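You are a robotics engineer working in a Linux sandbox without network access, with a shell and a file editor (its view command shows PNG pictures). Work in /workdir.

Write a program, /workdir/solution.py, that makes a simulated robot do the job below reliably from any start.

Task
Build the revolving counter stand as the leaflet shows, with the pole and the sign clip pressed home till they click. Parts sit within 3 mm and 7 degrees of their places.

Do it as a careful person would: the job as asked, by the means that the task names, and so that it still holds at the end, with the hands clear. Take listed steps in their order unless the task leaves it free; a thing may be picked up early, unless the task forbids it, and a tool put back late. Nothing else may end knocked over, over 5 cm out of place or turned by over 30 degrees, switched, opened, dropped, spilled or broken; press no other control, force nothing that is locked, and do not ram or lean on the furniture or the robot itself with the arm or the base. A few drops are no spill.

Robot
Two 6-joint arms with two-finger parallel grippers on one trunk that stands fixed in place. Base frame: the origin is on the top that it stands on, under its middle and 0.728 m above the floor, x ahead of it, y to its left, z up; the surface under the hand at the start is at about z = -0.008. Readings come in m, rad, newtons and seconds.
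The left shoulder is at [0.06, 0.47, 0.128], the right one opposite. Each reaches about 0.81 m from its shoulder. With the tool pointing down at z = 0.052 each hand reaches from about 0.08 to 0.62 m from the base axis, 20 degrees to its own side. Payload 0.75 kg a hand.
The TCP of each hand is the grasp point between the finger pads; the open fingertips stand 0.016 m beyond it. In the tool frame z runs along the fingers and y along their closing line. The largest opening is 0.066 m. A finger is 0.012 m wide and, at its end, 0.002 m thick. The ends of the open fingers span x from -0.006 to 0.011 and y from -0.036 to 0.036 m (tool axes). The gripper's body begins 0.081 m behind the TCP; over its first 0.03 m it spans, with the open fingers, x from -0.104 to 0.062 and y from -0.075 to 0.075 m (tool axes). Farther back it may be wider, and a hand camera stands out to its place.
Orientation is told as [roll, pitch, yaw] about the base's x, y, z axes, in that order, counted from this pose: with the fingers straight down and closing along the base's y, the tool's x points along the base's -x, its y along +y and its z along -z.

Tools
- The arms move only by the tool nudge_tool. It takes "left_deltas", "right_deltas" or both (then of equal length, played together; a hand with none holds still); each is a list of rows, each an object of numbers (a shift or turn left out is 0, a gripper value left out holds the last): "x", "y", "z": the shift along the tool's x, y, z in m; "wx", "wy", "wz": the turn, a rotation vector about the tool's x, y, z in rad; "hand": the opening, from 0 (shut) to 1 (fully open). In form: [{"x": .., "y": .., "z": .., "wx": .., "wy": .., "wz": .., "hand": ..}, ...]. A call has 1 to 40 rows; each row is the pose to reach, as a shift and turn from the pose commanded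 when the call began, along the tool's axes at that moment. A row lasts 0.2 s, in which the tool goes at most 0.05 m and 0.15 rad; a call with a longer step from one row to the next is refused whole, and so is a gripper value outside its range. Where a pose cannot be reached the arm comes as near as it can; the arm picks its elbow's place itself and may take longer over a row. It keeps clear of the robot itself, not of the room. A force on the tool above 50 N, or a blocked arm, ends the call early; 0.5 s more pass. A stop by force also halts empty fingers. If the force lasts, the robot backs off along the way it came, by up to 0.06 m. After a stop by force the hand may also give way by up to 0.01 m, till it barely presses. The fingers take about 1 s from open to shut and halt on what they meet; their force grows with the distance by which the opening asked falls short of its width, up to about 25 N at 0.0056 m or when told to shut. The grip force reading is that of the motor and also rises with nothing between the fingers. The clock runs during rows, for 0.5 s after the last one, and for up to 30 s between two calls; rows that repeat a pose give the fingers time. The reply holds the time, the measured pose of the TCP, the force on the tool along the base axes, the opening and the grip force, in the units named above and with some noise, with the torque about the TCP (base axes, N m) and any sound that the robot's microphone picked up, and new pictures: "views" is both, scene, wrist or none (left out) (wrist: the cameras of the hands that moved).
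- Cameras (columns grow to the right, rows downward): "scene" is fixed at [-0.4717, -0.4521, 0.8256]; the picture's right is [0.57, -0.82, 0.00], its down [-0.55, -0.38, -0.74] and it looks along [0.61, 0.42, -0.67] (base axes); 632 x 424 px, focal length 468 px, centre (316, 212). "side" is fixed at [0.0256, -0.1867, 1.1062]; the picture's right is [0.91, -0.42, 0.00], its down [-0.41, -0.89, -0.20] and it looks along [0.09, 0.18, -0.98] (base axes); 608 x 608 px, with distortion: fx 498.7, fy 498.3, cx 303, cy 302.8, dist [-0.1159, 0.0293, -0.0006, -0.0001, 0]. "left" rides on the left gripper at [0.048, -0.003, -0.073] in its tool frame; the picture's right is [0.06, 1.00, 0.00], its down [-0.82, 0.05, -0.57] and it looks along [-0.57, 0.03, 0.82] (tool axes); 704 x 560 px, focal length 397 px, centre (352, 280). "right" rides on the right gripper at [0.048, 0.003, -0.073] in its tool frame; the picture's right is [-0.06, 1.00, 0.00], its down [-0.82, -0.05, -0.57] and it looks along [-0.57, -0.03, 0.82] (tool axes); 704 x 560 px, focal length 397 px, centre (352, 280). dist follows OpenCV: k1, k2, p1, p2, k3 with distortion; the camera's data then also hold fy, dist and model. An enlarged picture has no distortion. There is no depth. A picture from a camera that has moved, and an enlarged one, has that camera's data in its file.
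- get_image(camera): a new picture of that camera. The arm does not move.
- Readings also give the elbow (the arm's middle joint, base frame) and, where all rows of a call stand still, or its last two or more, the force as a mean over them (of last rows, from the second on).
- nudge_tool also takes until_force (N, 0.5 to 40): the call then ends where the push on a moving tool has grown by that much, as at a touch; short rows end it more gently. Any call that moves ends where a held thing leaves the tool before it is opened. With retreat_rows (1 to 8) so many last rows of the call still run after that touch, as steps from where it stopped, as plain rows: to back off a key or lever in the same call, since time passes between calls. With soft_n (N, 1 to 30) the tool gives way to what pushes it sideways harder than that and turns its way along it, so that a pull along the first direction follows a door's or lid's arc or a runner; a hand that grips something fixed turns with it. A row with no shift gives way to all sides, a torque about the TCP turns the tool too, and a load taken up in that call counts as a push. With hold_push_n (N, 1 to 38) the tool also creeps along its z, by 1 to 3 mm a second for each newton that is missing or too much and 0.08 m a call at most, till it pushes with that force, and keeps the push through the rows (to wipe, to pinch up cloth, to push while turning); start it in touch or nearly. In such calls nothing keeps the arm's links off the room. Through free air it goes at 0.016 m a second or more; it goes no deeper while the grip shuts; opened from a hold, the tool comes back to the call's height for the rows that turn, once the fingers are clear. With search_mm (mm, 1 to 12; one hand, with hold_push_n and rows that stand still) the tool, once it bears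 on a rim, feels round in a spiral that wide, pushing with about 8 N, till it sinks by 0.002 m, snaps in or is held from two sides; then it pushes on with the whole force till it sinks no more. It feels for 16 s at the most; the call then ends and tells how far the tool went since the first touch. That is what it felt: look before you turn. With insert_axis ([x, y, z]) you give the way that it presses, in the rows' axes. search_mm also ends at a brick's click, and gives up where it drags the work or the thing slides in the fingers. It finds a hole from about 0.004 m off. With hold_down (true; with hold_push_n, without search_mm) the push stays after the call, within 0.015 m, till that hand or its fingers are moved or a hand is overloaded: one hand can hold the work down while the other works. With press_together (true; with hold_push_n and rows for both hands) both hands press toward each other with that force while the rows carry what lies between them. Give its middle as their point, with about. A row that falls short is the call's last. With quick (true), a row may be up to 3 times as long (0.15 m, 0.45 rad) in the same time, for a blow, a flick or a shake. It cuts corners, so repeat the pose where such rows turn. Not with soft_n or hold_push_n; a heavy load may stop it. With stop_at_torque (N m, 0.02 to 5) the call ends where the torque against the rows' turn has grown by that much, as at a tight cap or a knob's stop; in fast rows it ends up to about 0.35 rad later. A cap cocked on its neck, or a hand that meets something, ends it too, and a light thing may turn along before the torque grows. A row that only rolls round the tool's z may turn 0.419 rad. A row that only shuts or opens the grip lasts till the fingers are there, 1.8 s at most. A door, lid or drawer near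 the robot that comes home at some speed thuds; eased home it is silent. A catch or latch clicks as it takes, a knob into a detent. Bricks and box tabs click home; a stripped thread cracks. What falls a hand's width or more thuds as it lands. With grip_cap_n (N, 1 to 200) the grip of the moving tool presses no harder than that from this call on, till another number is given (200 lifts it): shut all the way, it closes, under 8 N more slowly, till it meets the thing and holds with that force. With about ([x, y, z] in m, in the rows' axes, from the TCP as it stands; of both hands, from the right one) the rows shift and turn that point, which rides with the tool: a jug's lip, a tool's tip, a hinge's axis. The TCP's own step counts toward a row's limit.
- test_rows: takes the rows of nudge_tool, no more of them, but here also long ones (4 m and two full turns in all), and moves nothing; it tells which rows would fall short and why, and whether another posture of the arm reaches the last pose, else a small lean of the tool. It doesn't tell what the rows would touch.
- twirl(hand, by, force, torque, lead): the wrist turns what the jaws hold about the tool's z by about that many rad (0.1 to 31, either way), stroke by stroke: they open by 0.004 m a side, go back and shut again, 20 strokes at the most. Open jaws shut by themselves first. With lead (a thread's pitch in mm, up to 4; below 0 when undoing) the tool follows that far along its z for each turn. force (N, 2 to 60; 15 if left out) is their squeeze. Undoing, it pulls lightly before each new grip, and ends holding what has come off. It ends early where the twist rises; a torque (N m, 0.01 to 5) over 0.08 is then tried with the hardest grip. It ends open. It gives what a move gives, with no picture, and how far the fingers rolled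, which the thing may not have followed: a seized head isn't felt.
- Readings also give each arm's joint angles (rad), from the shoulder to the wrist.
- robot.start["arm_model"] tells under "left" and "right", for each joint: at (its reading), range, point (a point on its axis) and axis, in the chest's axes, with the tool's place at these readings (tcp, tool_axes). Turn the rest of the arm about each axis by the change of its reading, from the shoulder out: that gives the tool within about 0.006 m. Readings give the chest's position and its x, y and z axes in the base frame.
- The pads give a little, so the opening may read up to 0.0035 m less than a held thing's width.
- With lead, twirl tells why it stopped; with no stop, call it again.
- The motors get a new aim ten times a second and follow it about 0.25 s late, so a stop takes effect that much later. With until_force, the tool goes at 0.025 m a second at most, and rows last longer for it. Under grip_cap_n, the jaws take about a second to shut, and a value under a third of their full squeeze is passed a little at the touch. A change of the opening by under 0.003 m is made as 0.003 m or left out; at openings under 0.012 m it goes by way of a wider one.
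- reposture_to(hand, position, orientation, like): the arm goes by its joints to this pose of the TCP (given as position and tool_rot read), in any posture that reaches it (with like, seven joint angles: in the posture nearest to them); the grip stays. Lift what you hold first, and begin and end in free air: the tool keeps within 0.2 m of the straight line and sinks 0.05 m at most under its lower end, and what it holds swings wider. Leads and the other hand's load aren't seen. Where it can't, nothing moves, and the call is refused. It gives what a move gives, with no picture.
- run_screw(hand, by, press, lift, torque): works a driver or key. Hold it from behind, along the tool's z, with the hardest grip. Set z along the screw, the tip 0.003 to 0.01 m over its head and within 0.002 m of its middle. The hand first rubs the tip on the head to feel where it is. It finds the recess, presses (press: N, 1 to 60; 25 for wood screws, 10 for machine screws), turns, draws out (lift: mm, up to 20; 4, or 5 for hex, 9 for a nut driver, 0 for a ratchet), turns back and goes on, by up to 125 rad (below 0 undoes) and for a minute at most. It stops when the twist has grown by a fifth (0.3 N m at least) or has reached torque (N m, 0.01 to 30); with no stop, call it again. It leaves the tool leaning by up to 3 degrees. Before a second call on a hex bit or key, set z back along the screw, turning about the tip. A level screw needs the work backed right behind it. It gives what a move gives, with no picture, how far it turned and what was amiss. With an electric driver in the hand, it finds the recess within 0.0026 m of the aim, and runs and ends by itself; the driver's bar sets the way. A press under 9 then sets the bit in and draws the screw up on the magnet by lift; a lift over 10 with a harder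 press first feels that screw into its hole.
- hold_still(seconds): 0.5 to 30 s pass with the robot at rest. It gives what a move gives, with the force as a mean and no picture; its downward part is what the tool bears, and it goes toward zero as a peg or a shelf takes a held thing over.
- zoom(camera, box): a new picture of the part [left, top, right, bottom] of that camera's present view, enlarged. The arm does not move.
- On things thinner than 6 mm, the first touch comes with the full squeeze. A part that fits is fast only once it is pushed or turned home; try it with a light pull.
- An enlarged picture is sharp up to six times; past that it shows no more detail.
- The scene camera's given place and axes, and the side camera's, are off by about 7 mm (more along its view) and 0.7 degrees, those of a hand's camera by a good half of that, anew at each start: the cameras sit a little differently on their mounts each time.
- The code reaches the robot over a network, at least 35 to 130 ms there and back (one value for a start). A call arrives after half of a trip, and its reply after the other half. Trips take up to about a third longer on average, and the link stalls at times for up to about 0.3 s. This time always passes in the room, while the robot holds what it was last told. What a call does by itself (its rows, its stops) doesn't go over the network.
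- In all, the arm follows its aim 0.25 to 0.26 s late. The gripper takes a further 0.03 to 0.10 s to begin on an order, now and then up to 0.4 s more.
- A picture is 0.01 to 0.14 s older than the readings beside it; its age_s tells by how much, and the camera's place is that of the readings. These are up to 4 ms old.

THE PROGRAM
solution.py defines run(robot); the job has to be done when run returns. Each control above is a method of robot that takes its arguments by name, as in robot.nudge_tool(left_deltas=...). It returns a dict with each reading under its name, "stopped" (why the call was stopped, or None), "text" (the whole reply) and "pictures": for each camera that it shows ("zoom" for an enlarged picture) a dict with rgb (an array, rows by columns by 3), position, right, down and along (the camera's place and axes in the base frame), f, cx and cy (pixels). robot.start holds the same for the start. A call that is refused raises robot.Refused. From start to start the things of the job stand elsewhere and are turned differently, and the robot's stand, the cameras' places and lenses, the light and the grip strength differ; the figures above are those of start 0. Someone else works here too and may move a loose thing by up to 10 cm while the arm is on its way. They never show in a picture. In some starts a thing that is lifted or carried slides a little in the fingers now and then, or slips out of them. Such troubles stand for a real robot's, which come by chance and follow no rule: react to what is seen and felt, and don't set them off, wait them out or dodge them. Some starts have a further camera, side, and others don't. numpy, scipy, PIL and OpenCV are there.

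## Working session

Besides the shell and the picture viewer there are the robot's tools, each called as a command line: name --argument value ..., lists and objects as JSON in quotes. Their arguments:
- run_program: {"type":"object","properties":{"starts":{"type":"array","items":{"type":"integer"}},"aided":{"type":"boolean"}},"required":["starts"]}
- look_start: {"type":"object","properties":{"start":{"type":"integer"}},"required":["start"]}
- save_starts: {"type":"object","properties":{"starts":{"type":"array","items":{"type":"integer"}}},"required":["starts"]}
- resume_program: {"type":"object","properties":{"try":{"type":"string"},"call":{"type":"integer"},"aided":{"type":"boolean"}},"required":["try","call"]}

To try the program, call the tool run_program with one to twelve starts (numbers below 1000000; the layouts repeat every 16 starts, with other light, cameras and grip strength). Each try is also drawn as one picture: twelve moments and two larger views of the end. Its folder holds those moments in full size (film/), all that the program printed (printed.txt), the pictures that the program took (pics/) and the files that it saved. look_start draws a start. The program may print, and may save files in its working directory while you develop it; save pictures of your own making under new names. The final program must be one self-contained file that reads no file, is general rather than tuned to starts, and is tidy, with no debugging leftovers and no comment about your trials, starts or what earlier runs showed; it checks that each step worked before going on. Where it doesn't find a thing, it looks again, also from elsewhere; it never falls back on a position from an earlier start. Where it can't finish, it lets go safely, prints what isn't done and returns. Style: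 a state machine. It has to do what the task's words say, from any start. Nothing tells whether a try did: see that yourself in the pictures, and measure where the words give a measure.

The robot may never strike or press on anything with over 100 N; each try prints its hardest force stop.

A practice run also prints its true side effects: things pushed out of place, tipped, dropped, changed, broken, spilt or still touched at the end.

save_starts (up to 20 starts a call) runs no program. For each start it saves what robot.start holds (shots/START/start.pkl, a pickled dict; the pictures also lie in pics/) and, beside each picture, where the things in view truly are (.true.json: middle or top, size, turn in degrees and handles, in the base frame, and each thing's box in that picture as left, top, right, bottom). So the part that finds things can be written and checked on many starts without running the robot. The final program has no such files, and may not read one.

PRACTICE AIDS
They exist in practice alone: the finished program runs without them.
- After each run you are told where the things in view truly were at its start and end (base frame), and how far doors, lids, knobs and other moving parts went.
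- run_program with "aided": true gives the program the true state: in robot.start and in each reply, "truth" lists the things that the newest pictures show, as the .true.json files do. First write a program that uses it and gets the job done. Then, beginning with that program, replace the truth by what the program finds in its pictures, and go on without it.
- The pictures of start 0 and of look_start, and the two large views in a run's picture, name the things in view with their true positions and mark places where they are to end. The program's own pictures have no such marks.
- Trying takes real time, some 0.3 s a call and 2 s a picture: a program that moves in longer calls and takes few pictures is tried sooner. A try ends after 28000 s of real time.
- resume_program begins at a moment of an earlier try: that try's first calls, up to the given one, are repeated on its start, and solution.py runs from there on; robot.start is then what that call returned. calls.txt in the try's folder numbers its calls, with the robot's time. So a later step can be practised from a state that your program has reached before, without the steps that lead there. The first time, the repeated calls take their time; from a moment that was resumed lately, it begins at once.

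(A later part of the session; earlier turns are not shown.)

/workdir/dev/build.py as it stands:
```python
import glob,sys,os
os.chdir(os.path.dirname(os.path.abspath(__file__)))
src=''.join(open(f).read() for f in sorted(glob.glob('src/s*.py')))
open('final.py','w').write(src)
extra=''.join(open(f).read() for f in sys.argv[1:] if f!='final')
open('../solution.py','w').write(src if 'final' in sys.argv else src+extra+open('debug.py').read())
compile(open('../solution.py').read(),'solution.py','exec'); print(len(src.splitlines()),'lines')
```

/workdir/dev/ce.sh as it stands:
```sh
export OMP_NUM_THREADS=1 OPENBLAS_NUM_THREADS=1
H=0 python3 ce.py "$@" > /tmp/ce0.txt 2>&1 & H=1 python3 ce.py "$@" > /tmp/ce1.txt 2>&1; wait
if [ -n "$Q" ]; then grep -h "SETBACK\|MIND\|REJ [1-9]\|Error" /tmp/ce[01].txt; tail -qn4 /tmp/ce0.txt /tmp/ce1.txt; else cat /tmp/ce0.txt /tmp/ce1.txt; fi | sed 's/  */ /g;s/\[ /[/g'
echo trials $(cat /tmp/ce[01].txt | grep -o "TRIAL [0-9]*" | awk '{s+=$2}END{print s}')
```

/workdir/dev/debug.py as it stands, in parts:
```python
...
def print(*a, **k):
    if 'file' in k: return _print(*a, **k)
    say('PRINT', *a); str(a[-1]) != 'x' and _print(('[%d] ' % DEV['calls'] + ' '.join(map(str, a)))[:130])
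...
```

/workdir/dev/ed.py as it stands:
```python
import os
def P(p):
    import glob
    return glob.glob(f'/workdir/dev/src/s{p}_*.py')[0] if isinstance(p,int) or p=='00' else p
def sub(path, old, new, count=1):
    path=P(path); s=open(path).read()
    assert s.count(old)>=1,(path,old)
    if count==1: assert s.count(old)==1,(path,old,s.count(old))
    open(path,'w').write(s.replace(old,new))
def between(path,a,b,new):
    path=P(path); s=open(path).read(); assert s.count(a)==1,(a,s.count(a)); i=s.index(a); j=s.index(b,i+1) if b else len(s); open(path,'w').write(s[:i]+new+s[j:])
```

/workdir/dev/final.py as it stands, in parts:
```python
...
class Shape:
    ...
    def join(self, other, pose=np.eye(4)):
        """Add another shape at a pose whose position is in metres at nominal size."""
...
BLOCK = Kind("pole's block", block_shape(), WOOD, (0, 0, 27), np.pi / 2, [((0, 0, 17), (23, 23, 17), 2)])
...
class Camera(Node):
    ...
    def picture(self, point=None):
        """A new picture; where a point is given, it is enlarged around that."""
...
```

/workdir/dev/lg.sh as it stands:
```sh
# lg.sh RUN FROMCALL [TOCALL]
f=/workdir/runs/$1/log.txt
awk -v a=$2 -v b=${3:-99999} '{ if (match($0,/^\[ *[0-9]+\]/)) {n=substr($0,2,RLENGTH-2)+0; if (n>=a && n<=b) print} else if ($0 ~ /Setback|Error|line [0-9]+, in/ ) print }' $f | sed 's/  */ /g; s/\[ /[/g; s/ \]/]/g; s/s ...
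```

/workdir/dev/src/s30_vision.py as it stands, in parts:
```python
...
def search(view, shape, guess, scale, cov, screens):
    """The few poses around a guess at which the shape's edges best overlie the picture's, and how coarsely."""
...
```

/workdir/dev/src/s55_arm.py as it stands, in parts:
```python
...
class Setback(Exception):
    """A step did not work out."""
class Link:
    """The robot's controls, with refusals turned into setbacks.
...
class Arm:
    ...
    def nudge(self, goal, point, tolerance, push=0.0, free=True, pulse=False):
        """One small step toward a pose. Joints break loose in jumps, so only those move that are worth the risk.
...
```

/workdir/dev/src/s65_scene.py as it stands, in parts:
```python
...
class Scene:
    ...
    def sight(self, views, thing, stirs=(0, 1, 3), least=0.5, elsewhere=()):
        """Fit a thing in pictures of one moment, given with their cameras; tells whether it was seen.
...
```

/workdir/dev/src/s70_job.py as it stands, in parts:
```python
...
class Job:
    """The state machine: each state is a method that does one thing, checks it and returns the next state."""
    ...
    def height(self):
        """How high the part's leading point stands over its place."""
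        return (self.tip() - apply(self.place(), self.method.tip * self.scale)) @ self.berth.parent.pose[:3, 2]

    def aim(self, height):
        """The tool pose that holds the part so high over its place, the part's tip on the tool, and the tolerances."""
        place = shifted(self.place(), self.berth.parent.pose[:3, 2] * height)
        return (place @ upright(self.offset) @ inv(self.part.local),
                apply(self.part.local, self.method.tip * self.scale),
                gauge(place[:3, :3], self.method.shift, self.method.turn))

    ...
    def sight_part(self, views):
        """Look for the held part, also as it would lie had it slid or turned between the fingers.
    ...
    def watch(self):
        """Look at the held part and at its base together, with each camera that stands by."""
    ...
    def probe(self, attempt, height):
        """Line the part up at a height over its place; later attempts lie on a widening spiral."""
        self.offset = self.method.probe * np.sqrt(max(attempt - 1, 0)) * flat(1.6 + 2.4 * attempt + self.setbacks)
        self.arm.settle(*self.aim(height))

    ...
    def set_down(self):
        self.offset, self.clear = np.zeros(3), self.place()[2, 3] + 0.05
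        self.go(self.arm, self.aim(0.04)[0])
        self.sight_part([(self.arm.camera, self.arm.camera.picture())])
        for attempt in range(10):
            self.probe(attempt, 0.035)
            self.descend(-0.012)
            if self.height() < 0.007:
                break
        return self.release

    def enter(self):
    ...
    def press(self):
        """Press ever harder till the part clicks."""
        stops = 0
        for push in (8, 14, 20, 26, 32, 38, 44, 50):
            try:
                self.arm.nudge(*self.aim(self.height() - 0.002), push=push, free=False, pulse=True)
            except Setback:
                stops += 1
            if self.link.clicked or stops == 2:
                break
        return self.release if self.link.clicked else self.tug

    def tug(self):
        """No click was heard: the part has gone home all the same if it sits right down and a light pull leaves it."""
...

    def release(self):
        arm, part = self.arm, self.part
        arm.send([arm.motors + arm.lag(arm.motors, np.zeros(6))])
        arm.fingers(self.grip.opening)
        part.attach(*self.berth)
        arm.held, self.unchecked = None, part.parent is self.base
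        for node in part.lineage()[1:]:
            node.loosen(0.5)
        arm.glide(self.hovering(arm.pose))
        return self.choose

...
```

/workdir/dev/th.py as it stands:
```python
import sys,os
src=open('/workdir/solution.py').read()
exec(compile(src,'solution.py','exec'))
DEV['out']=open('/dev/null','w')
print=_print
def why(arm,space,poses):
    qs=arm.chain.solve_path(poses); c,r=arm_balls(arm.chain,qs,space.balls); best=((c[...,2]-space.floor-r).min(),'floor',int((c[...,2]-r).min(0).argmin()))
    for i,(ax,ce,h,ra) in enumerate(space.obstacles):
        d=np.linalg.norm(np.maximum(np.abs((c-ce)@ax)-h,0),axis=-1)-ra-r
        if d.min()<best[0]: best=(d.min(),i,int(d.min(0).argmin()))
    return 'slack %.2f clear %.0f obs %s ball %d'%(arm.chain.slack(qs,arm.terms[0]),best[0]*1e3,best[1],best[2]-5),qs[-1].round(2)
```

```bash
cd /workdir/dev && time (Q=1 K="sign clip" bash ce.sh 039 040 042_start164 042_start169); (python3 rs.py 039 042_start164 > /tmp/rs0.txt 2>&1 & python3 rs.py 040 042_start169 > /tmp/rs1.txt 2>&1; wait); cat /tmp/rs0.txt /tmp/rs1.txt | cut -c1-150
```

```text
039_start131 w[0.5 -0. -1.3] w[0.3 -0.3 -1.4] SETBACK the sign clip has not clicked C[1.1 0.3 -1.5] | r2.0 r1.8 r0.8 r0.8 r0.6 l1.7 r0.4 l0.9 r0.3 r0.7 l0.6 | TRIAL 0 REJ 0
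039_start137 w[-1.2 -1.2 -1.4] w[-0.5 -0.1 -1.5] SETBACK the sign clip has not clicked C[-0. -0.5 -1. ] | r1.5 r1.4 r0.9 r0.9 r0.4 l1.4 r0.4 l1.6 r0.5 r1.1 l1.4 | TRIAL 0 REJ 0
039_start139 w[-1.2 -0.4 -1.2] w[-0.6 -0.4 -0.6] SETBACK the sign clip has not clicked C[-0.3 -0.4 -1. ] | r2.4 r1.5 r1.6 r0.8 r0.9 l2.4 r3.9 l1.8 r0.6 l1.5 | TRIAL 1 REJ 0
039_start141 w[-1. -1.3 -0.1] w[-0.9 -1.1 0.1] SETBACK the sign clip has not clicked C[-0.2 -0.6 -0.6] | r2.2 r1.4 r1.3 r1.0 r0.8 l1.3 r0.5 l1.2 r0.8 r0.8 l1.2 | TRIAL 0 REJ 0
039_start143 w[0.5 -0.2 0.1] w[0.3 0.1 -0. ] SETBACK the sign clip has not clicked C[-0.3 -0.2 -0.9] | r3.2 r1.9 r1.0 r0.6 r0.6 l0.8 r0.2 l0.4 r0.8 l1.0 | TRIAL 0 REJ 0
039_start145 w[1.1 -1.1 -2.3] w[0.6 -1.2 -2.2] SETBACK the sign clip has not clicked C[0.4 -1.3 -2.2] | r2.8 r1.5 r1.0 r1.0 r0.6 l0.8 r0.2 l0.5 r0.5 l1.0 | TRIAL 1 REJ 0
040_start146 w[0.4 -2.8 -0.4] w[0.6 -2. -1.3] SETBACK the sign clip has not clicked C[0.1 -1.1 -0.8] | r2.5 r1.6 r1.3 r0.7 l1.2 r0.6 l1.0 r0.5 r0.4 l1.6 r1.6 | TRIAL 1 REJ 0
040_start149 w[-0.5 -1.2 -2. ] w[0.2 -1. -2.1] SETBACK the sign clip has not clicked C[-0.1 -0.3 -1.7] | r2.2 r0.6 r0.9 r0.4 l1.4 r0.6 l1.2 r0.4 r0.8 l1.0 r1.2 | TRIAL 1 REJ 0
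040_start151 w[0.6 1.1 -0.8] w[0.5 0.5 -1.2] SETBACK the sign clip has not clicked C[-0.2 0.9 -0.9] | l3.0 l2.9 l1.5 l1.8 r1.2 l0.5 r2.7 l0.5 l0.4 r0.7 l1.2 | TRIAL 2 REJ 0
040_start153 w[-1.6 0.2 -1.1] w[-0.8 0.2 -1.3] SETBACK the sign clip has not clicked C[-0.2 0.1 -0.7] | r0.7 r0.6 r0.5 r0.2 l1.8 r0.8 l1.5 r0.5 r0.9 l0.9 r1.1 | TRIAL 0 REJ 0
040_start155 w[-0.5 -1.1 -1.1] w[0.6 -0.9 -0.5] SETBACK the sign clip has not clicked C[0.4 -0.7 -0.6] | r2.0 r1.8 r3.2 r0.7 l1.1 r0.6 l0.8 r0.5 r0.6 l1.1 r1.2 | TRIAL 2 REJ 0
040_start157 w[-0.6 -1.4 0.1] w[0.2 -1.5 -0.4] SETBACK the sign clip has not clicked C[-0.2 -0.6 -0.6] | r2.4 r2.0 r1.3 r1.0 l1.0 r1.2 l0.8 r0.8 l1.0 r1.2 | TRIAL 0 REJ 0
042_start164 w[-0.3 -0.7 -0.9] w[0.3 -0.3 0.1] SETBACK the sign clip has not clicked C[-0.1 -0.9 -0.5] | r2.4 r1.8 r2.0 r1.5 l1.6 r0.6 l1.8 r0.1 r0.2 l0.4 r1.0 | TRIAL 0 REJ 0
039_start136 w[-0.5 -0.7 -0.7] w[-0.1 -0.6 -0.2] SETBACK the sign clip has not clicked C[0.2 -0.4 -0.8] | r1.7 r2.0 r1.0 r1.8 r0.4 l1.4 r0.9 l1.2 r1.0 l0.9 | TRIAL 1 REJ 0
039_start138 w[-0.3 -0.5 -1.3] w[-0.2 -0.8 -0.8] SETBACK the sign clip has not clicked C[-0.2 0. -1. ] | r0.5 r0.7 r0.6 r0.6 r0.7 l1.1 r0.2 l0.9 r0.8 l1.4 | TRIAL 0 REJ 0
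039_start140 w[0.1 -0.9 -2.6] w[0.6 -1.5 -2. ] SETBACK the sign clip has not clicked C[0.1 -0.5 -2. ] | r1.3 r0.8 r1.0 r0.4 r0.7 l0.9 r0.4 l3.1 r0.2 r0.8 l1.4 | TRIAL 0 REJ 0
039_start142 w[-1.4 -1.2 -1.3] w[-0.4 -0.8 -1.3] SETBACK the sign clip has not clicked C[0.2 -0.8 -1.1] | r2.2 r1.2 r0.9 r0.3 r0.7 l0.8 r0.5 l0.7 r0.8 r0.8 l1.1 | TRIAL 0 REJ 0
039_start144 w[-0.5 -1.2 -0.8] w[-0.2 -1. -1.5] SETBACK the sign clip has not clicked C[0.1 -0.3 -1.1] | r1.2 r0.9 r0.7 r0.4 r0.4 l1.3 r0.6 l0.7 r0.6 l1.0 | TRIAL 0 REJ 0
039_start147 w[-0.2 -0.1 -1.5] w[0.8 -0.4 -1.7] SETBACK the sign clip has not clicked C[-0.2 0.1 -1.5] | r2.0 r1.6 r1.1 r0.6 r0.9 l1.4 r0.6 l1.0 r0.5 r1.0 l1.9 | TRIAL 0 REJ 0
040_start148 w[-0.6 -0.9 -0.9] w[0.1 -0.5 -0.3] SETBACK the sign clip has not clicked C[-0.6 -0.8 -0.5] | r2.4 r1.8 r0.9 r0.8 l1.1 r0.4 l1.2 r0.5 r0.2 l1.1 r1.5 | TRIAL 2 REJ 0
040_start150 w[-0.2 -0.4 -1.2] w[-1. 0. -1.3] SETBACK the sign clip has not clicked C[-0.5 -0. -2.1] | r2.9 r1.2 r1.1 r1.0 l1.6 r0.8 l1.4 r0.4 r0.4 l0.9 r1.7 | TRIAL 1 REJ 0
040_start152 w[-1.9 -2.2 -0.7] w[-0.7 -1.4 -0.4] SETBACK the sign clip has not clicked C[-0.7 -1. -0.6] | r1.8 r1.4 r0.5 r0.5 l2.3 r0.6 l1.5 r0.4 r0.2 l1.0 r1.4 | TRIAL 0 REJ 0
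040_start154 w[-0.7 -1.2 -1.6] w[-1. -1.2 -1.6] SETBACK the sign clip has not clicked C[-0.3 -0.4 -1. ] | r2.4 r1.1 r1.3 r1.5 l0.7 r1.0 l1.1 r0.7 r1.4 l1.2 r1.5 | TRIAL 0 REJ 0
040_start156 w[-0.1 -0.4 -1.6] w[-0.3 0.5 -1.3] SETBACK the sign clip has not clicked C[0.4 -0.1 -1.4] | r1.9 r1.3 r0.6 r0.6 l1.0 r0.3 l1.4 r0.2 r0.2 l1.2 r1.1 | TRIAL 0 REJ 0
040_start158 w[-1. -0.8 -1.5] w[-1.3 -1.2 -1.7] SETBACK the sign clip has not clicked C[-0. -1. -0.8] | r2.4 r1.0 r0.8 r3.3 l1.0 r0.9 l0.8 r0.4 l0.4 r1.1 | TRIAL 1 REJ 0
042_start169 w[-1.9 -0.1 -0.7] w[-0.7 -0. -1. ] SETBACK the sign clip has not clicked C[-0.3 0.1 -0.3] | r0.9 r0.7 r1.0 r0.3 l1.3 r0.5 l1.6 r0.5 r0.4 l0.7 r0.7 | TRIAL 0 REJ 0
watch mean [-0.12 -0.7 -0.95] sd [0.71 0.82 0.73] max [1.6 2.8 2.3]
check mean [0.03 -0.4 -0.99] sd [0.37 0.57 0.48] max [1.1 1.3 2.2]
l share 0.88 min 0.72 surprise rms 1.37
r share 0.85 min 0.68 surprise rms 1.36
watch mean [-0.53 -0.74 -1.21] sd [0.64 0.56 0.54] max [1.9 2.2 2.6]
check mean [-0.14 -0.38 -1.09] sd [0.34 0.38 0.52] max [0.7 1. 2.1]
l share 0.91 min 0.81 surprise rms 1.29
r share 0.84 min 0.74 surprise rms 1.14
trials 13
131 missing [] scale -0.014 maxoff [8.4 4.7 6. ] card [('0.82', '3.4'), ('0.89', '1.6'), ('0.97', '1.9')]
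136 missing [] scale -0.015 maxoff [7.4 3.6 9.4] card [('0.80', '3.0')]
137 missing ['bearing ring'] scale -0.011 maxoff [8.1 3.9 7.5] card [('0.80', '3.1'), ('0.96', '0.9')]
138 missing [] scale -0.004 maxoff [3.7 2.9 5.8] card [('0.92', '2.6'), ('0.96', '0.8')]
139 missing [] scale -0.017 maxoff [5.3 8.3 8.7] card [('0.95', '0.4'), ('0.96', '1.8')]
140 missing [] scale -0.018 maxoff [5.7 4.1 7.6] card [('0.89', '2.4'), ('0.95', '0.8'), ('0.82', '1.3')]
141 missing [] scale -0.010 maxoff [3.  3.6 7.8] card [('0.93', '1.9'), ('0.89', '1.0'), ('0.86', '2.1')]
142 missing [] scale -0.010 maxoff [3.1 1.5 5.5] card [('0.97', '1.4'), ('0.98', '0.3'), ('0.96', '2.2')]
143 missing [] scale -0.010 maxoff [ 3.4  3.7 10. ] card [('0.94', '2.0'), ('0.93', '1.3'), ('0.98', '1.5')]
144 missing [] scale -0.011 maxoff [4.4 4.1 3.3] card [('0.93', '2.9'), ('0.93', '0.7')]
145 missing [] scale -0.006 maxoff [4.  4.3 5.4] card [('0.97', '4.7')]
147 missing [] scale -0.014 maxoff [11.1  6.   3.5] card [('0.83', '3.4'), ('0.92', '2.3'), ('0.93', '0.8')]
164 missing [] scale -0.021 maxoff [10.7  6.7  6.6] card [('0.91', '4.2'), ('0.96', '0.8')]
146 missing [] scale -0.014 maxoff [8.5 2.9 6.8] card [('0.91', '1.9'), ('0.86', '2.0'), ('0.83', '1.5')]
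148 missing [] scale -0.022 maxoff [9.6 7.7 7.4] card [('0.90', '3.9'), ('0.98', '0.9')]
149 missing [] scale -0.011 maxoff [7.4 2.6 5.1] card [('0.98', '1.9'), ('1.00', '1.4')]
150 missing [] scale -0.013 maxoff [9.5 6.7 9.2] card [('0.97', '5.3'), ('0.87', '1.3')]
151 missing ['sign card'] scale -0.005 maxoff [3.6 3.5 5.8] card []
152 missing [] scale -0.013 maxoff [7.6 2.7 9.7] card [('0.83', '3.0')]
153 missing [] scale -0.008 maxoff [8.2 4.7 6.5] card [('0.92', '1.9'), ('0.96', '0.5')]
154 missing [] scale -0.012 maxoff [3.4 4.1 5.9] card [('0.87', '2.2'), ('0.96', '0.8')]
155 missing [] scale -0.014 maxoff [8.9 9.5 8.2] card [('0.95', '4.8'), ('0.88', '0.7')]
156 missing [] scale -0.010 maxoff [7.6 3.7 7.1] card [('0.98', '2.1'), ('0.95', '1.1'), ('0.92', '2.7')]
157 missing [] scale -0.002 maxoff [4.1 3.6 9.7] card [('0.91', '0.7'), ('0.96', '1.3'), ('0.79', '2.3')]
158 missing [] scale -0.001 maxoff [4.4 5.6 5.8] card [('0.90', '3.7'), ('0.98', '0.2'), ('0.68', '3.6')]
169 missing [] scale -0.004 maxoff [10.4  4.1  6.6] card [('0.97', '4.6')]
real	0m52.432s
user	1m24.732s
sys	0m7.434s
```

```bash
cd /workdir/dev && cat > deaf_tail.py <<'E'


_call = Link.call
def _deaf(self, control, **kw):
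    was = self.clicked
    r = _call(self, control, **kw); self.clicked = was
    return r
Link.call = _deaf
_press = Job.press
def _skip(self):
    return self.tug if self.setbacks == 0 else _press(self)
Job.press = _skip
E
python3 build.py deaf_tail.py
```

```text
2249 lines
```

run_program --starts '[145,148,164]' --aided true

```text
start 145: the program ran to its end; ended at 797 s after 664 calls; force stops 18, the hardest at 50 N; side effects: none; picture: runs/047_start145/film.png
truly, at the start (base frame, m): cast stand foot middle [0.156, 0.086, 0.016], turned -98.0 degrees; bearing ring middle [-0.004, 0.162, -0.003], turned -74.0 degrees; hook hub middle [0.026, 0.296, 0.004], turned -36.0 degrees; display hook middle [0.088, -0.159, 0.016], turned 7.0 degrees; display hook middle [0.093, -0.205, 0.016], turned 7.0 degrees; display hook middle [0.099, -0.252, 0.016], turned 7.0 degrees; display hook middle [0.105, -0.299, 0.016], turned 7.0 degrees; sign card middle [0.257, -0.25, 0.029], turned -83.0 degrees; stand pole middle [0.208, 0.258, 0.119], turned -83.0 degrees; sign clip middle [0.117, -0.089, 0.01], turned -99.0 degrees; leaflet middle [0.452, -0.208, 0.125], turned -92.0 degrees; carton of carded spares middle [0.451, 0.58, 0.04], turned -87.0 degrees
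truly, at the end (base frame, m): cast stand foot middle [0.157, 0.086, 0.016], turned -99.0 degrees; bearing ring middle [0.157, 0.086, 0.181], turned -134.0 degrees; hook hub middle [0.157, 0.086, 0.2], turned -14.0 degrees; display hook middle [0.097, 0.101, 0.212], turned 166.0 degrees; display hook middle [0.171, 0.146, 0.212], turned 76.0 degrees; display hook middle [0.217, 0.072, 0.212], turned -14.0 degrees; display hook middle [0.142, 0.026, 0.212], turned -104.0 degrees; sign card middle [0.257, -0.25, 0.029], turned -83.0 degrees; stand pole middle [0.157, 0.086, 0.131], turned -108.0 degrees; sign clip middle [0.118, -0.085, 0.01], turned -97.0 degrees; leaflet middle [0.452, -0.208, 0.125], turned -92.0 degrees
[318] Setback: the sign clip does not click
[354] Setback: the sign clip does not click
[388] Setback: the sign clip does not click
[420] Setback: the sign clip does not click
[451] Setback: the sign clip does not click
[508] Setback: the sign clip does not click
[542] Setback: the sign clip does not click
[575] Setback: the sign clip does not click
[606] Setback: the sign clip does not click
[637] Setback: the sign clip does not click
[664] Not fitted: sign clip, sign card

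start 148: the program ran to its end; ended at 625 s after 505 calls; force stops 18, the hardest at 53 N; side effects: none; picture: runs/047_start148/film.png
truly, at the start (base frame, m): cast stand foot middle [0.178, 0.032, 0.022], turned -105.0 degrees; bearing ring middle [0.042, 0.231, 0.002], turned -91.0 degrees; hook hub middle [0.141, 0.338, 0.01], turned -32.0 degrees; display hook middle [0.083, -0.161, 0.023], turned 2.0 degrees; display hook middle [0.085, -0.211, 0.023], turned 2.0 degrees; display hook middle [0.087, -0.261, 0.023], turned 2.0 degrees; display hook middle [0.089, -0.311, 0.023], turned 2.0 degrees; sign card middle [0.242, -0.269, 0.036], turned -88.0 degrees; stand pole middle [0.232, 0.241, 0.131], turned -88.0 degrees; sign clip middle [0.167, -0.138, 0.015], turned -101.0 degrees; leaflet middle [0.458, -0.222, 0.122], turned -75.0 degrees; carton of carded spares middle [0.5, 0.542, 0.045], turned -92.0 degrees
truly, at the end (base frame, m): cast stand foot middle [0.177, 0.032, 0.022], turned -106.0 degrees; bearing ring middle [0.042, 0.231, 0.002], turned -91.0 degrees; hook hub middle [0.141, 0.338, 0.01], turned -32.0 degrees; display hook middle [0.083, -0.161, 0.023], turned 2.0 degrees; display hook middle [0.085, -0.211, 0.023], turned 2.0 degrees; display hook middle [0.087, -0.261, 0.023], turned 2.0 degrees; display hook middle [0.089, -0.311, 0.023], turned 2.0 degrees; sign card middle [0.242, -0.269, 0.036], turned -88.0 degrees; stand pole middle [0.394, 0.209, 0.006], turned -110.0 degrees; sign clip middle [0.167, -0.138, 0.015], turned -101.0 degrees; leaflet middle [0.458, -0.222, 0.122], turned -75.0 degrees
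[58] Setback: the pole does not click
[94] Setback: the pole does not click
[132] Setback: the pole does not click
[173] Setback: the pole does not click
[211] Setback: the pole does not click
[276] Setback: the pole does not click
[315] Setback: the pole does not click
[355] Setback: the pole does not click
[389] Setback: the pole does not click
[426] Setback: the pole does not click
[505] Not fitted: pole, bearing ring, hub, hook, hook, hook, hook, sign clip, sign card

start 164: the program ran to its end; ended at 1091 s after 912 calls; force stops 26, the hardest at 50 N; side effects: none; picture: runs/047_start164/film.png
truly, at the start (base frame, m): cast stand foot middle [0.178, 0.032, 0.022], turned -105.0 degrees; bearing ring middle [0.042, 0.231, 0.002], turned -91.0 degrees; hook hub middle [0.141, 0.338, 0.01], turned -32.0 degrees; display hook middle [0.083, -0.161, 0.023], turned 2.0 degrees; display hook middle [0.085, -0.211, 0.023], turned 2.0 degrees; display hook middle [0.087, -0.261, 0.023], turned 2.0 degrees; display hook middle [0.089, -0.311, 0.023], turned 2.0 degrees; sign card middle [0.242, -0.269, 0.036], turned -88.0 degrees; stand pole middle [0.232, 0.241, 0.131], turned -88.0 degrees; sign clip middle [0.167, -0.138, 0.015], turned -101.0 degrees; leaflet middle [0.458, -0.222, 0.122], turned -75.0 degrees
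truly, at the end (base frame, m): cast stand foot middle [0.176, 0.034, 0.022], turned -102.0 degrees; bearing ring middle [0.176, 0.034, 0.198], turned -162.0 degrees; hook hub middle [0.176, 0.034, 0.217], turned 76.0 degrees; display hook middle [0.113, 0.051, 0.23], turned 166.0 degrees; display hook middle [0.192, 0.098, 0.23], turned 76.0 degrees; display hook middle [0.24, 0.018, 0.23], turned -14.0 degrees; display hook middle [0.16, -0.029, 0.23], turned -104.0 degrees; sign card middle [0.178, 0.033, 0.316], turned -106.0 degrees; stand pole middle [0.176, 0.034, 0.145], turned -121.0 degrees; sign clip middle [0.176, 0.034, 0.277], turned -106.0 degrees; leaflet middle [0.458, -0.222, 0.122], turned -75.0 degrees
[61] Setback: the pole does not click
[97] Setback: the pole does not click
[134] Setback: the pole does not click
[176] Setback: the pole does not click
[217] Setback: the pole does not click
[294] Setback: the pole does not click
[346] Setback: the bearing ring is not where it was
[605] Setback: the sign clip does not click
[636] Setback: the sign clip does not click
[667] Setback: the sign clip does not click
[701] Setback: the sign clip does not click
[735] Setback: the sign clip does not click
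[801] Setback: the sign clip does not click
[833] Setback: the sign clip does not click
[912] The stand is built.
```

```bash
cd /workdir/dev && bash lg.sh 047_start148 49 60; echo; bash lg.sh 047_start148 80 97 | cut -c1-110; echo; bash lg.sh 047_start145 310 321 | cut -c1-110; echo;  bash lg.sh 047_start145 343 357 | cut -c1-110; echo; bash lg.sh 047_start145 52 72 | cut -c1-110
```

```text
[49] nudge to [-0.5 0.2 -0.5] [-1. -0.1 -1.2] h 16.2 F [-1. 7. -1.]
[50] nudge to [-0.5 0.1 1.6] [-1.1 -0. -1.5] h 10.6 F [6. -24. 7.]
[51] nudge to [-0.6 0.3 1.] [-1. -0. -2.] h 5.5 F [6. -23. 7.]
[52] nudge to [-0.5 1.1 0.4] [-0.9 -0. -2.6] h 1.1 F [7. -22. 7.]
[53] nudge to [-0.7 0.9 -2.] [-0.7 -0. -3.2] h -0.8 F [4. -20. 7.]
[54] nudge to [-0.7 0.9 -3.3] [-0.9 -0.1 -3.6] h -1.2 F [-5. 19. -4.]
[55] nudge 2.5 to [-0.4 1.2 -3.7] [-0.3 0. -4.] h -0.8 F [3. -10. 1.]
[56] nudge 5.0 to [-0.5 1.1 -3.5] [-0.3 -0. -4.6] h -1.0 F [-4. 16. 0.]
[57] v021 l pole 0.76 n 103 sur 0.5 moved [0. 0.1 0.1] [-0. 0. 0.] off [-3.8 -0.7 -7.5]
[57] == press pole
[57] == tug pole
[58] nudge -2 to [-0.8 1.1 1.3] [-0.1 0.2 -5.] h 1.7 F [6. -19. 3.]
[58] PRINT Setback: the pole does not click
[58] == recover pole
[59] fingers 0.0 -> 13.6
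[59] == lift pole
[60] glide miss [-0.1 0.9 1.6] [-0.1 -0. 0.] F [-5.4 22.8 -15.2]

[80] nudge to [-0.1 0.4 0.3] [-1.1 -0.1 -2.3] h 2.7 F [6. -24. 6.]
[81] nudge to [-0.1 0.8 -1.6] [-0.8 -0. -2.3] h 0.3 F [6. -22. 9.]
[82] nudge to [-0.1 0.8 -3.8] [-0.8 -0. -2.] h 0.1 F [-2. 12. 3.]
[83] nudge 2.5 to [-0.4 1.3 -4.] [-0.9 -0. -1.8] h 0.1 F [-4. 16. -2.]
[84] nudge 5.0 to [-0.3 2.9 -4.5] [-0.2 0.1 -1.7] h 0.5 F [6. -21. 10.]
[85] v028 l pole 0.72 n 103 sur 0.8 moved [0.1 0.1 0.2] [-0. 0.1 -0.] off [-3.6 -2.3 -5.8]
[85] == press pole
[86] nudge 8 to [-0.5 2.7 -1.7] [-0.2 0.1 -1.2] h 0.2 F [2. -6. 15.]
[87] nudge 14 to [-0.1 1.4 -2.] [-0.3 0.1 -0.9] h 0.2 F [4. -12. 15.]
[88] nudge 20 to [0.2 -0.1 -1.7] [-0.5 0.1 -0.5] h -0.1 F [-0. 4. 7.]
[89] HEARD snap
[89] nudge 26 to [0.1 -1.5 -0.8] [-0.7 0.2 -0.1] h -1.3 F [2. -6. 9.]
[90] nudge 32 to [-0.2 -2.6 3.5] [-0.9 0.3 -0.9] h -6.8 F [-3. 19. -7.]
[91] STOPPED stopped in row 3 (left hand): the force on the tool passed its limit at 51 N (the readings are fr
[92] STOPPED stopped in row 3 (left hand): the force on the tool passed its limit at 50 N (the readings are fr
[92] == tug pole
[93] nudge -2 to [0. -0.3 3.9] [-0.2 0.3 -1.1] h -6.6 F [2. -10. -15.]
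[94] HEARD pop
[94] nudge -4 to [-1.7 6.6 -10.7] [1.6 0.7 -1.4] h 8.0 F [-0. 2. -11.]
[94] PRINT Setback: the pole does not click
[94] == recover pole
[95] fingers 0.0 -> 13.6
[95] == lift pole
[96] glide miss [0.3 -0.1 -8.6] [0.9 0.2 -0.] F [-4.4 20.7 -14.5]
[97] v029 l pole 0.62 n 132 sur 2.0 moved [7. 0.1 -3.8] [-0. 2.7 -0.] off [-2.8 -2.6 -8.8]

[310] nudge to [0.1 0.2 -1.1] [0. 0.2 -0.2] h 12.2 F [0. 9. 5.]
[311] nudge to [0.2 -0.3 -2.9] [-0.1 0.3 -0.3] h 11.1 F [1. 6. 5.]
[312] nudge 2.5 to [-0.1 0.5 5.6] [0.4 -0.1 0.2] h 1.5 F [-1. -1. 4.]
[312] == lower sign clip
[313] nudge to [-0.1 -0.7 -3.3] [-0.3 0.1 0.1] h 0.9 F [0. 11. 10.]
[314] HEARD snap
[314] nudge 2.5 to [0.2 -1. -3.] [-0.5 0.1 -0.2] h -0.1 F [-0. 0. 12.]
[315] nudge 5.0 to [0.1 -0.6 -4.] [-0.5 0. -0.2] h -0.2 F [-0. -0. 8.]
[316] v105 r sign clip 0.85 n 129 sur 1.4 moved [0.1 -0. -0.2] [0. 0.2 -0.] off [-0.6 1.9 -2.5]
[316] == press sign clip
[316] == tug sign clip
[317] nudge -2 to [0.2 1.4 3.7] [0.5 -0.2 -0.] h 0.1 F [0. -2. -16.]
[318] HEARD pop
[318] nudge -4 to [-0.1 -0.4 -5.] [-0.5 -0.1 -0.] h 8.8 F [-1. -3. -8.]
[318] PRINT Setback: the sign clip does not click
[318] == recover sign clip
[319] fingers 0.0 -> 9.5
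[319] == lift sign clip
[320] glide miss [-1.4 0.3 -0.3] [-0. 0.2 0.2] F [-0.1 2.8 -7.5]
[321] v106 r sign clip 0.85 n 133 sur 0.3 moved [-0.1 -0. 0.] [0.1 -0.6 0.] off [-0.1 1.4 -2.6]

[343] nudge to [0. -0.8 -4.1] [-0.8 0.2 0.1] h 0.1 F [-1. -9. 1.]
[344] nudge 2.5 to [-0. -0.4 -4.] [-0.6 0.3 0.3] h 0.1 F [-0. -4. 4.]
[345] nudge 5.0 to [0.4 -0.2 -3.9] [-0.3 0. 0.5] h 0.0 F [-2. -3. 4.]
[346] v112 r sign clip 0.85 n 132 sur 1.1 moved [0.1 -0. -0.2] [-0. 0.1 -0.1] off [-0.7 1.6 -2.2]
[346] == press sign clip
[347] nudge 8 to [-0.1 -0.9 -2.] [-0.6 0.4 0.6] h -0.0 F [-1. -1. 7.]
[348] nudge 14 to [-0.2 -0.3 -1.9] [-0.6 0.3 0.8] h -0.1 F [-0. -2. 1.]
[349] nudge 20 to [-0.3 -0.3 -1.9] [-0.1 0.1 1.1] h -0.1 F [-2. -13. -5.]
[350] nudge 26 to [0.2 0.3 0.2] [-0.1 0.2 0.8] h -2.4 F [-3. -12. 0.]
[351] STOPPED stopped in row 5 (right hand): the force on the tool passed its limit at 50 N (the readings are 
[352] STOPPED stopped in row 5 (right hand): the force on the tool passed its limit at 50 N (the readings are 
[352] == tug sign clip
[353] nudge -2 to [-0.2 0.7 3.9] [0.5 -0. 0.9] h -3.8 F [-2. -18. -17.]
[354] HEARD pop
[354] nudge -4 to [-0.9 -1.2 -22.2] [-2.7 0.5 1.] h 22.3 F [1. 3. -5.]
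[354] PRINT Setback: the sign clip does not click
[354] == recover sign clip
[355] fingers 0.0 -> 9.5
[355] == lift sign clip
[356] glide miss [-0.7 -1.3 -3.8] [-0.4 0.1 0.1] F [0. -0.7 -7.6]
[357] v113 r sign clip 0.89 n 117 sur 1.9 moved [-3.2 0.1 -2.1] [-0.2 0.4 0.1] off [0.3 1.2 -2.4]

[52] nudge to [-0.3 1.9 -4.2] [0. 0.1 0.4] h -0.0 F [3. -15. 7.]
[53] HEARD snap
[53] nudge 2.5 to [1. 1.7 -3.1] [-0.2 -0.1 0.8] h -0.9 F [-3. 7. 7.]
[54] nudge 5.0 to [1.4 1.5 -3.6] [-0.2 -0.3 0.7] h -1.0 F [-5. 11. 3.]
[55] v021 l pole 0.80 n 132 sur 1.6 moved [0.2 0.2 -0.1] [-0.1 0.1 0.] off [2.9 -2.4 -6.7]
[55] == press pole
[55] == tug pole
[56] nudge -2 to [1.9 1. 4.] [-0.3 -0.4 0.6] h -1.0 F [3. -21. -1.]
[57] nudge -4 to [2.5 1.4 4.] [-0.2 -0.6 0.6] h -1.0 F [3. -24. -2.]
[58] nudge -6 to [2.4 2.1 4.] [0.1 -0.6 0.4] h -1.0 F [4. -24. -4.]
[58] == release pole
[60] fingers 53.5 -> 53.3
[61] glide miss [-0.7 0.1 -0.7] [0.1 -0.2 -0.3] F [2.1 -14.2 3.9]
[61] == check pole
[63] v022 r foot 0.62 n 184 sur 1.8 moved [-0.3 -0.9 -0.7] [0. 0. -0.2] off [4.9 -0.6 -4.2]
[63] v023 l foot 0.73 n 138 sur 2.2 moved [0.2 -1.6 -0.3] [0.2 0. 0.1] off [2.4 -0.5 -4.6]
[63] v022 r pole 0.70 n 61 sur 3.1 moved [1.6 0.2 1.6] [0.1 -0.1 -0.2] off [2.5 -0.5 -7.6]
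[63] v023 l pole 0.87 n 94 sur 1.9 moved [-0.3 -0.2 1.7] [-0.5 0.4 0.] off [2.1 -1.8 -7.1]
[63] == choose_hand bearing ring
[64] == approach bearing ring
[66] v024 l bearing ring 0.88 n 88 sur 1.6 moved [2.4 1.1 -0.] [-0. 0.1 -0.2] off [0.6 -2.6 -4.2]
[66] == grasp bearing ring
[67] glide miss [-0.9 -0.6 0.8] [-0.1 0.1 -0.1] F [0.8 -2.2 6.6]
[68] v025 l bearing ring 0.85 n 88 sur 0.8 moved [0.3 -0.1 0.4] [0.1 0.1 -0.1] off [0.6 -2.4 -4.3]
[69] glide miss [-0.8 0.1 -0.1] [0.2 0.3 -0.2] F [1.6 1.8 6.]
[69] settle 0 from [-0.8 0.1 -0.1] to [-0.8 0.1 -0.1] [0.2 0.3 -0.2]
[70] fingers 0.0 -> 30.1
[70] == lift bearing ring
[71] glide miss [0.1 0.2 -0.1] [0. -0.2 0.] F [-0.4 -1.9 -9.8]
[72] v026 l bearing ring 0.87 n 75 sur 0.8 moved [0.3 -0. 0.3] [0.2 0.2 -0.1] off [-0.1 -2.8 -5.6]
[72] == carry bearing ring
```

```bash
cd /workdir/dev && cat > tg.py <<'E'
import glob,re,sys
for d in sorted(glob.glob(f'/workdir/runs/{sys.argv[1]}*/log.txt')):
    lat=False; st=''; out=[]; h=0; last=None
    for l in open(d):
        m=re.search(r'== (\w+) (.*)',l)
        if m:
            st=m[1]
            if st=='tug': out.append('\n  %s latched=%s(%s) h=%s:'%(m[2][:4],lat,last,h))
        m=re.search(r'nudge ([-\d.]*) ?to.* h ([-\d.]+) F',l)
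        if m:
            h=m[2]
            if last=='?': last=m[1] or '0'
            if st=='tug': out.append('%s->%s'%(m[1],h))
        if 'HEARD snap' in l: lat=True; last='?'
        if 'HEARD pop' in l: lat=False; out.append('POP'+('' if st=='tug' else '@'+st))
    print(d[-16:],' '.join(out))
E
python3 tg.py 047; bash lg.sh 047_start148 426 505 | cut -c1-100 | awk 'NR<30 || NR>75'
```

```text
start145/log.txt 
  pole latched=True(2.5) h=-1.0: -2->-1.0 -4->-1.0 -6->-1.0 
  sign latched=True(2.5) h=-0.2: -2->0.1 POP -4->8.8 
  sign latched=True(2.5) h=-2.4: -2->-3.8 POP -4->22.3 
  sign latched=True(2.5) h=-0.2: -2->0.2 POP -4->26.8 
  sign latched=True(2.5) h=-0.1: -2->0.5 POP -4->27.2 
  sign latched=True(2.5) h=0.1: -2->0.5 POP -4->26.4 
  sign latched=True(2.5) h=-1.0: -2->-3.1 POP -4->21.1 
  sign latched=True(2.5) h=-0.3: -2->0.2 POP -4->25.4 
  sign latched=True(2.5) h=-0.5: -2->0.2 POP -4->27.9 
  sign latched=True(2.5) h=-0.1: -2->-0.0 POP -4->16.8 
  sign latched=True(2.5) h=-0.4: -2->0.1 POP -4->8.2
start148/log.txt 
  pole latched=False(None) h=-1.0: -2->1.7 
  pole latched=True(26) h=-6.8: -2->-6.6 POP -4->8.0 
  pole latched=True(20) h=-0.8: -2->-0.7 POP -4->18.5 
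  pole latched=True(26) h=-0.6: -2->0.3 -4->0.5 POP -6->19.4 
  pole latched=True(20) h=-0.7: -2->1.1 POP -4->18.7 
  pole latched=True(20) h=-6.1: POP -2->0.8 
  pole latched=True(20) h=-0.9: -2->-0.7 POP -4->13.5 
  pole latched=True(20) h=-0.2: -2->-0.1 POP -4->15.5 
  pole latched=True(20) h=-1.3: -2->-0.9 -4->-0.1 POP -6->19.3 
  pole latched=True(20) h=-0.7: -2->-0.4 -4->-0.5 POP -6->17.7
start164/log.txt 
  pole latched=False(None) h=0.7: -2->5.3 
  pole latched=True(14) h=-1.3: -2->-1.2 POP -4->-0.4 -6->21.3 
  pole latched=True(14) h=-1.6: POP -2->3.6 
  pole latched=True(14) h=-1.1: -2->-1.0 -4->-0.5 POP -6->2.8 
  pole latched=True(14) h=-1.2: -2->-0.9 POP -4->14.4 
  pole latched=True(14) h=-1.3: -2->-1.1 -4->-1.1 POP -6->18.2 
  pole latched=True(14) h=-1.5: -2->-1.4 -4->-1.3 -6->-1.3 
  sign latched=True(5.0) h=0.9: -2->1.3 -4->1.3 POP -6->20.9 
  sign latched=True(14) h=0.4: -2->0.6 POP -4->25.4 
  sign latched=True(5.0) h=0.6: -2->0.6 POP -4->22.9 
  sign latched=True(5.0) h=0.1: -2->0.2 -4->0.1 POP -6->31.7 
  sign latched=True(14) h=0.5: -2->0.5 POP -4->24.8 
  sign latched=True(8) h=0.5: -2->0.9 -4->0.5 POP -6->29.4 
  sign latched=True(20) h=0.5: -2->0.6 -4->0.8 POP -6->33.3 
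  sign latched=True(8) h=0.4: -2->0.4 -4->0.5 -6->0.6
[426] HEARD pop
[426] nudge -6 to [-0.3 5.7 -14.2] [2.2 0.5 -0.1] h 17.7 F [-3. 1. -8.]
[426] PRINT Setback: the pole does not click
[426] == give_up pole
[426] == put_back pole
[427] glide miss [0.6 -1.1 -5.2] [0.8 0.1 0.1] F [-4.6 17.8 -12.7]
[429] == set_down pole
[432] v088 l pole 0.61 n 136 sur 1.3 moved [2.8 0.4 0.9] [-0.1 1.1 -0.] off [-1.8 -2.4 -0.2]
[432] TRIAL pole 1 of 10 [0.59 0.61 0.61] max 0.65
[433] settle 1 from [0.8 -0.7 -2.7] to [-0.6 0.3 0.2] [-0.3 -0.2 0.3]
[434] nudge to [0.8 -0.9 -0.4] [-0.3 -0.3 -0.] h 31.2 F [8. -10. 7.]
[435] nudge to [-0.7 0.9 -1.5] [-0.1 -0.1 0.3] h 28.7 F [6. -6. 15.]
[436] nudge to [-0.8 1. -3.9] [-0. -0.1 -0.] h 28.6 F [-4. 8. 2.]
[437] nudge 2.5 to [-0.9 1.2 -4.] [0. -0.1 -0.1] h 28.6 F [-6. 9. 7.]
[438] nudge 5.0 to [-0.8 1.2 -3.9] [-0. -0.1 -0.] h 28.5 F [-2. 3. 16.]
[441] settle 3 from [-0.8 1.2 6.5] to [0.3 0.2 0.6] [0. 0.1 0.1]
[442] nudge to [-0.6 0.5 -1.3] [-0. 0.3 1.] h 31.7 F [3. -4. 6.]
[443] nudge to [0.3 -0.3 -1.] [-0.5 -0.1 0.6] h 28.7 F [-4. 8. -5.]
[444] nudge to [-1.1 2.2 -4.1] [0.2 0.4 0.5] h 28.8 F [5. -9. 11.]
[445] nudge 2.5 to [-1.3 2.5 -4.] [0.5 0.3 -0.] h 28.7 F [-2. -0. 12.]
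[446] nudge 5.0 to [-1.3 2.4 -3.9] [0.4 0.3 0.4] h 28.6 F [1. -2. 15.]
[448] settle 2 from [-0.2 1. 6.3] to [-0. 0.6 1.] [-0.2 0. 1.1]
[449] nudge to [-0.1 0.5 -1.1] [-0.6 -0.3 0.4] h 31.0 F [-4. 4. -3.]
[450] nudge to [-0.2 1.3 -1.8] [-0.4 -0.1 1.1] h 28.8 F [6. -11. 6.]
[451] nudge to [-0.9 1.6 -3.9] [0.2 0.2 0.6] h 28.7 F [4. -9. 5.]
[452] nudge 2.5 to [-1.6 2.1 -3.5] [0.1 0.2 1.] h 28.2 F [-6. 9. 3.]
[453] nudge 5.0 to [-1.6 2.5 -4.1] [0.1 0.2 0.8] h 28.3 F [3. -2. 21.]
[456] settle 3 from [-2.8 6.3 6.8] to [-0. -0.4 0.6] [-0.1 0.1 -0.4]
[457] nudge to [0.3 -0.1 -0.5] [-0. 0. -0.7] h 31.0 F [5. -8. 7.]
[505] scale 1.0272 +- 0.0024 table -5.1
[505] left offsets [-0.1 1.3 -0.8 1. 2.3 0.2] flex [0. -0.1 -1.1 1.3 -0.8 0.] learned [0. -0.7 1.9 -
[505] right offsets [-2.1 0.8 -1.1 3.8 1.5 1.3] flex [0. 1.4 0.2 8.3 -5.4 0.] learned [1.6 -1.8 1.6 
[505] foot [175.1 31.9 -5.1] yaw 0.0 tilt [0.1 -0.1] off [-1.8 -0.2 -1.4]
[505] hook [40.5 -309.2 20.] yaw 2.1 tilt [3.7 0.3] off [-5. 3.4 -4.2]
[505] hook [36. -158.8 19.9] yaw 0.9 tilt [4.2 0.2] off [-3.5 2.8 -4.6]
[505] hook [37.5 -208.5 20.] yaw 1.7 tilt [4.2 0.] off [-4.1 3.8 -4.6]
[505] hook [38.1 -258.3 19.6] yaw 2.4 tilt [2.3 0.] off [-5.5 4.5 -3.5]
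[505] sign clip [164. -134.1 -5.1] yaw 79.3 tilt [0. 0.] off [-2.9 3.9 -1.]
[505] sign card [239.7 -265.4 3.2] yaw 91.7 tilt [-1.6 0.1] off [-3.3 3.7 1.]
[505] hub [137.2 338.5 -5.1] yaw 57.7 tilt [-0. -0.1] off [-3.8 0.5 -1.7]
[505] bearing ring [38.3 230.9 -5.1] yaw 0.0 tilt [0. 0.] off [-3.7 -0.1 -0.9]
[505] pole's block [228.5 241.4 -0.8] yaw 92.4 tilt [-0.3 0.] off [-166.1 32.5 126.8]
[505] pole [228.1 241.1 3.8] yaw 92.4 tilt [0.3 -0.7] off [-165.3 30.5 126.2]
[505] leaflet off [-3. 15.2] dyaw 0.6 dwidth -12.7
[505] real 624 s, cpu 94 s
```

```bash
cd /workdir/dev && python3 - <<'E'
from ed import *
between(70,'''        stops = 0
        for push in (8''','''    def release(self):''','''        for push in (8, 14, 20, 26, 32, 38, 44, 50):
            try:
                self.arm.nudge(*self.aim(self.height() - 0.002), push=push, free=False, pulse=True)
            except Setback as stop:
                print("While pressing,", stop)
            if self.link.clicked:
                return self.release
        raise Setback(f"the {self.part.kind.name} does not click")

''')
sub(70,'''        self.sight_part([(self.arm.camera, self.arm.camera.picture())])
        for attempt in range(10):
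            self.probe(attempt, 0.035)
''','''        for attempt in range(10):
            views = [(self.arm.camera, self.arm.camera.picture())]
            self.sight_part(views)
            if self.berth.parent.kind is BLOCK:
                self.scene.sight(views, self.berth.parent)
            self.probe(attempt, 0.035)
''')
E
cat > fault_tail.py <<'E'


_enter = Job.enter
def _bad(self):
    self.watch()
    raise Setback("forced")
Job.enter = _bad
E
python3 build.py fault_tail.py; bash lg.sh 047_start164 570 590 | grep "clip" | head
```

```text
2241 lines
[575] == choose_hand sign clip
[576] == approach sign clip
[578] v146 r sign clip 0.67 n 169 sur 2.4 moved [5.1 0. -1.6] [-0.9 0.6 -0.8] off [-8.7 3.1 -0.3]
[578] TRIAL sign clip 1 of 3 [0.67 0.67 0.67] max 0.67
[578] == grasp sign clip
[580] v147 r sign clip 0.65 n 98 sur 1.9 moved [-0.6 -3.8 0.6] [1.5 -0. 1.] off [-5.2 3.1 -0.3]
[580] TRIAL sign clip 1 of 3 [0.63 0.65 0.65] max 0.65
[582] == lift sign clip
[584] v148 r sign clip 0.66 n 99 sur 1.2 moved [0. 0.3 -0.2] [-0.1 -0.3 0.3] off [-5. 3. -0.1]
[584] == carry sign clip
```

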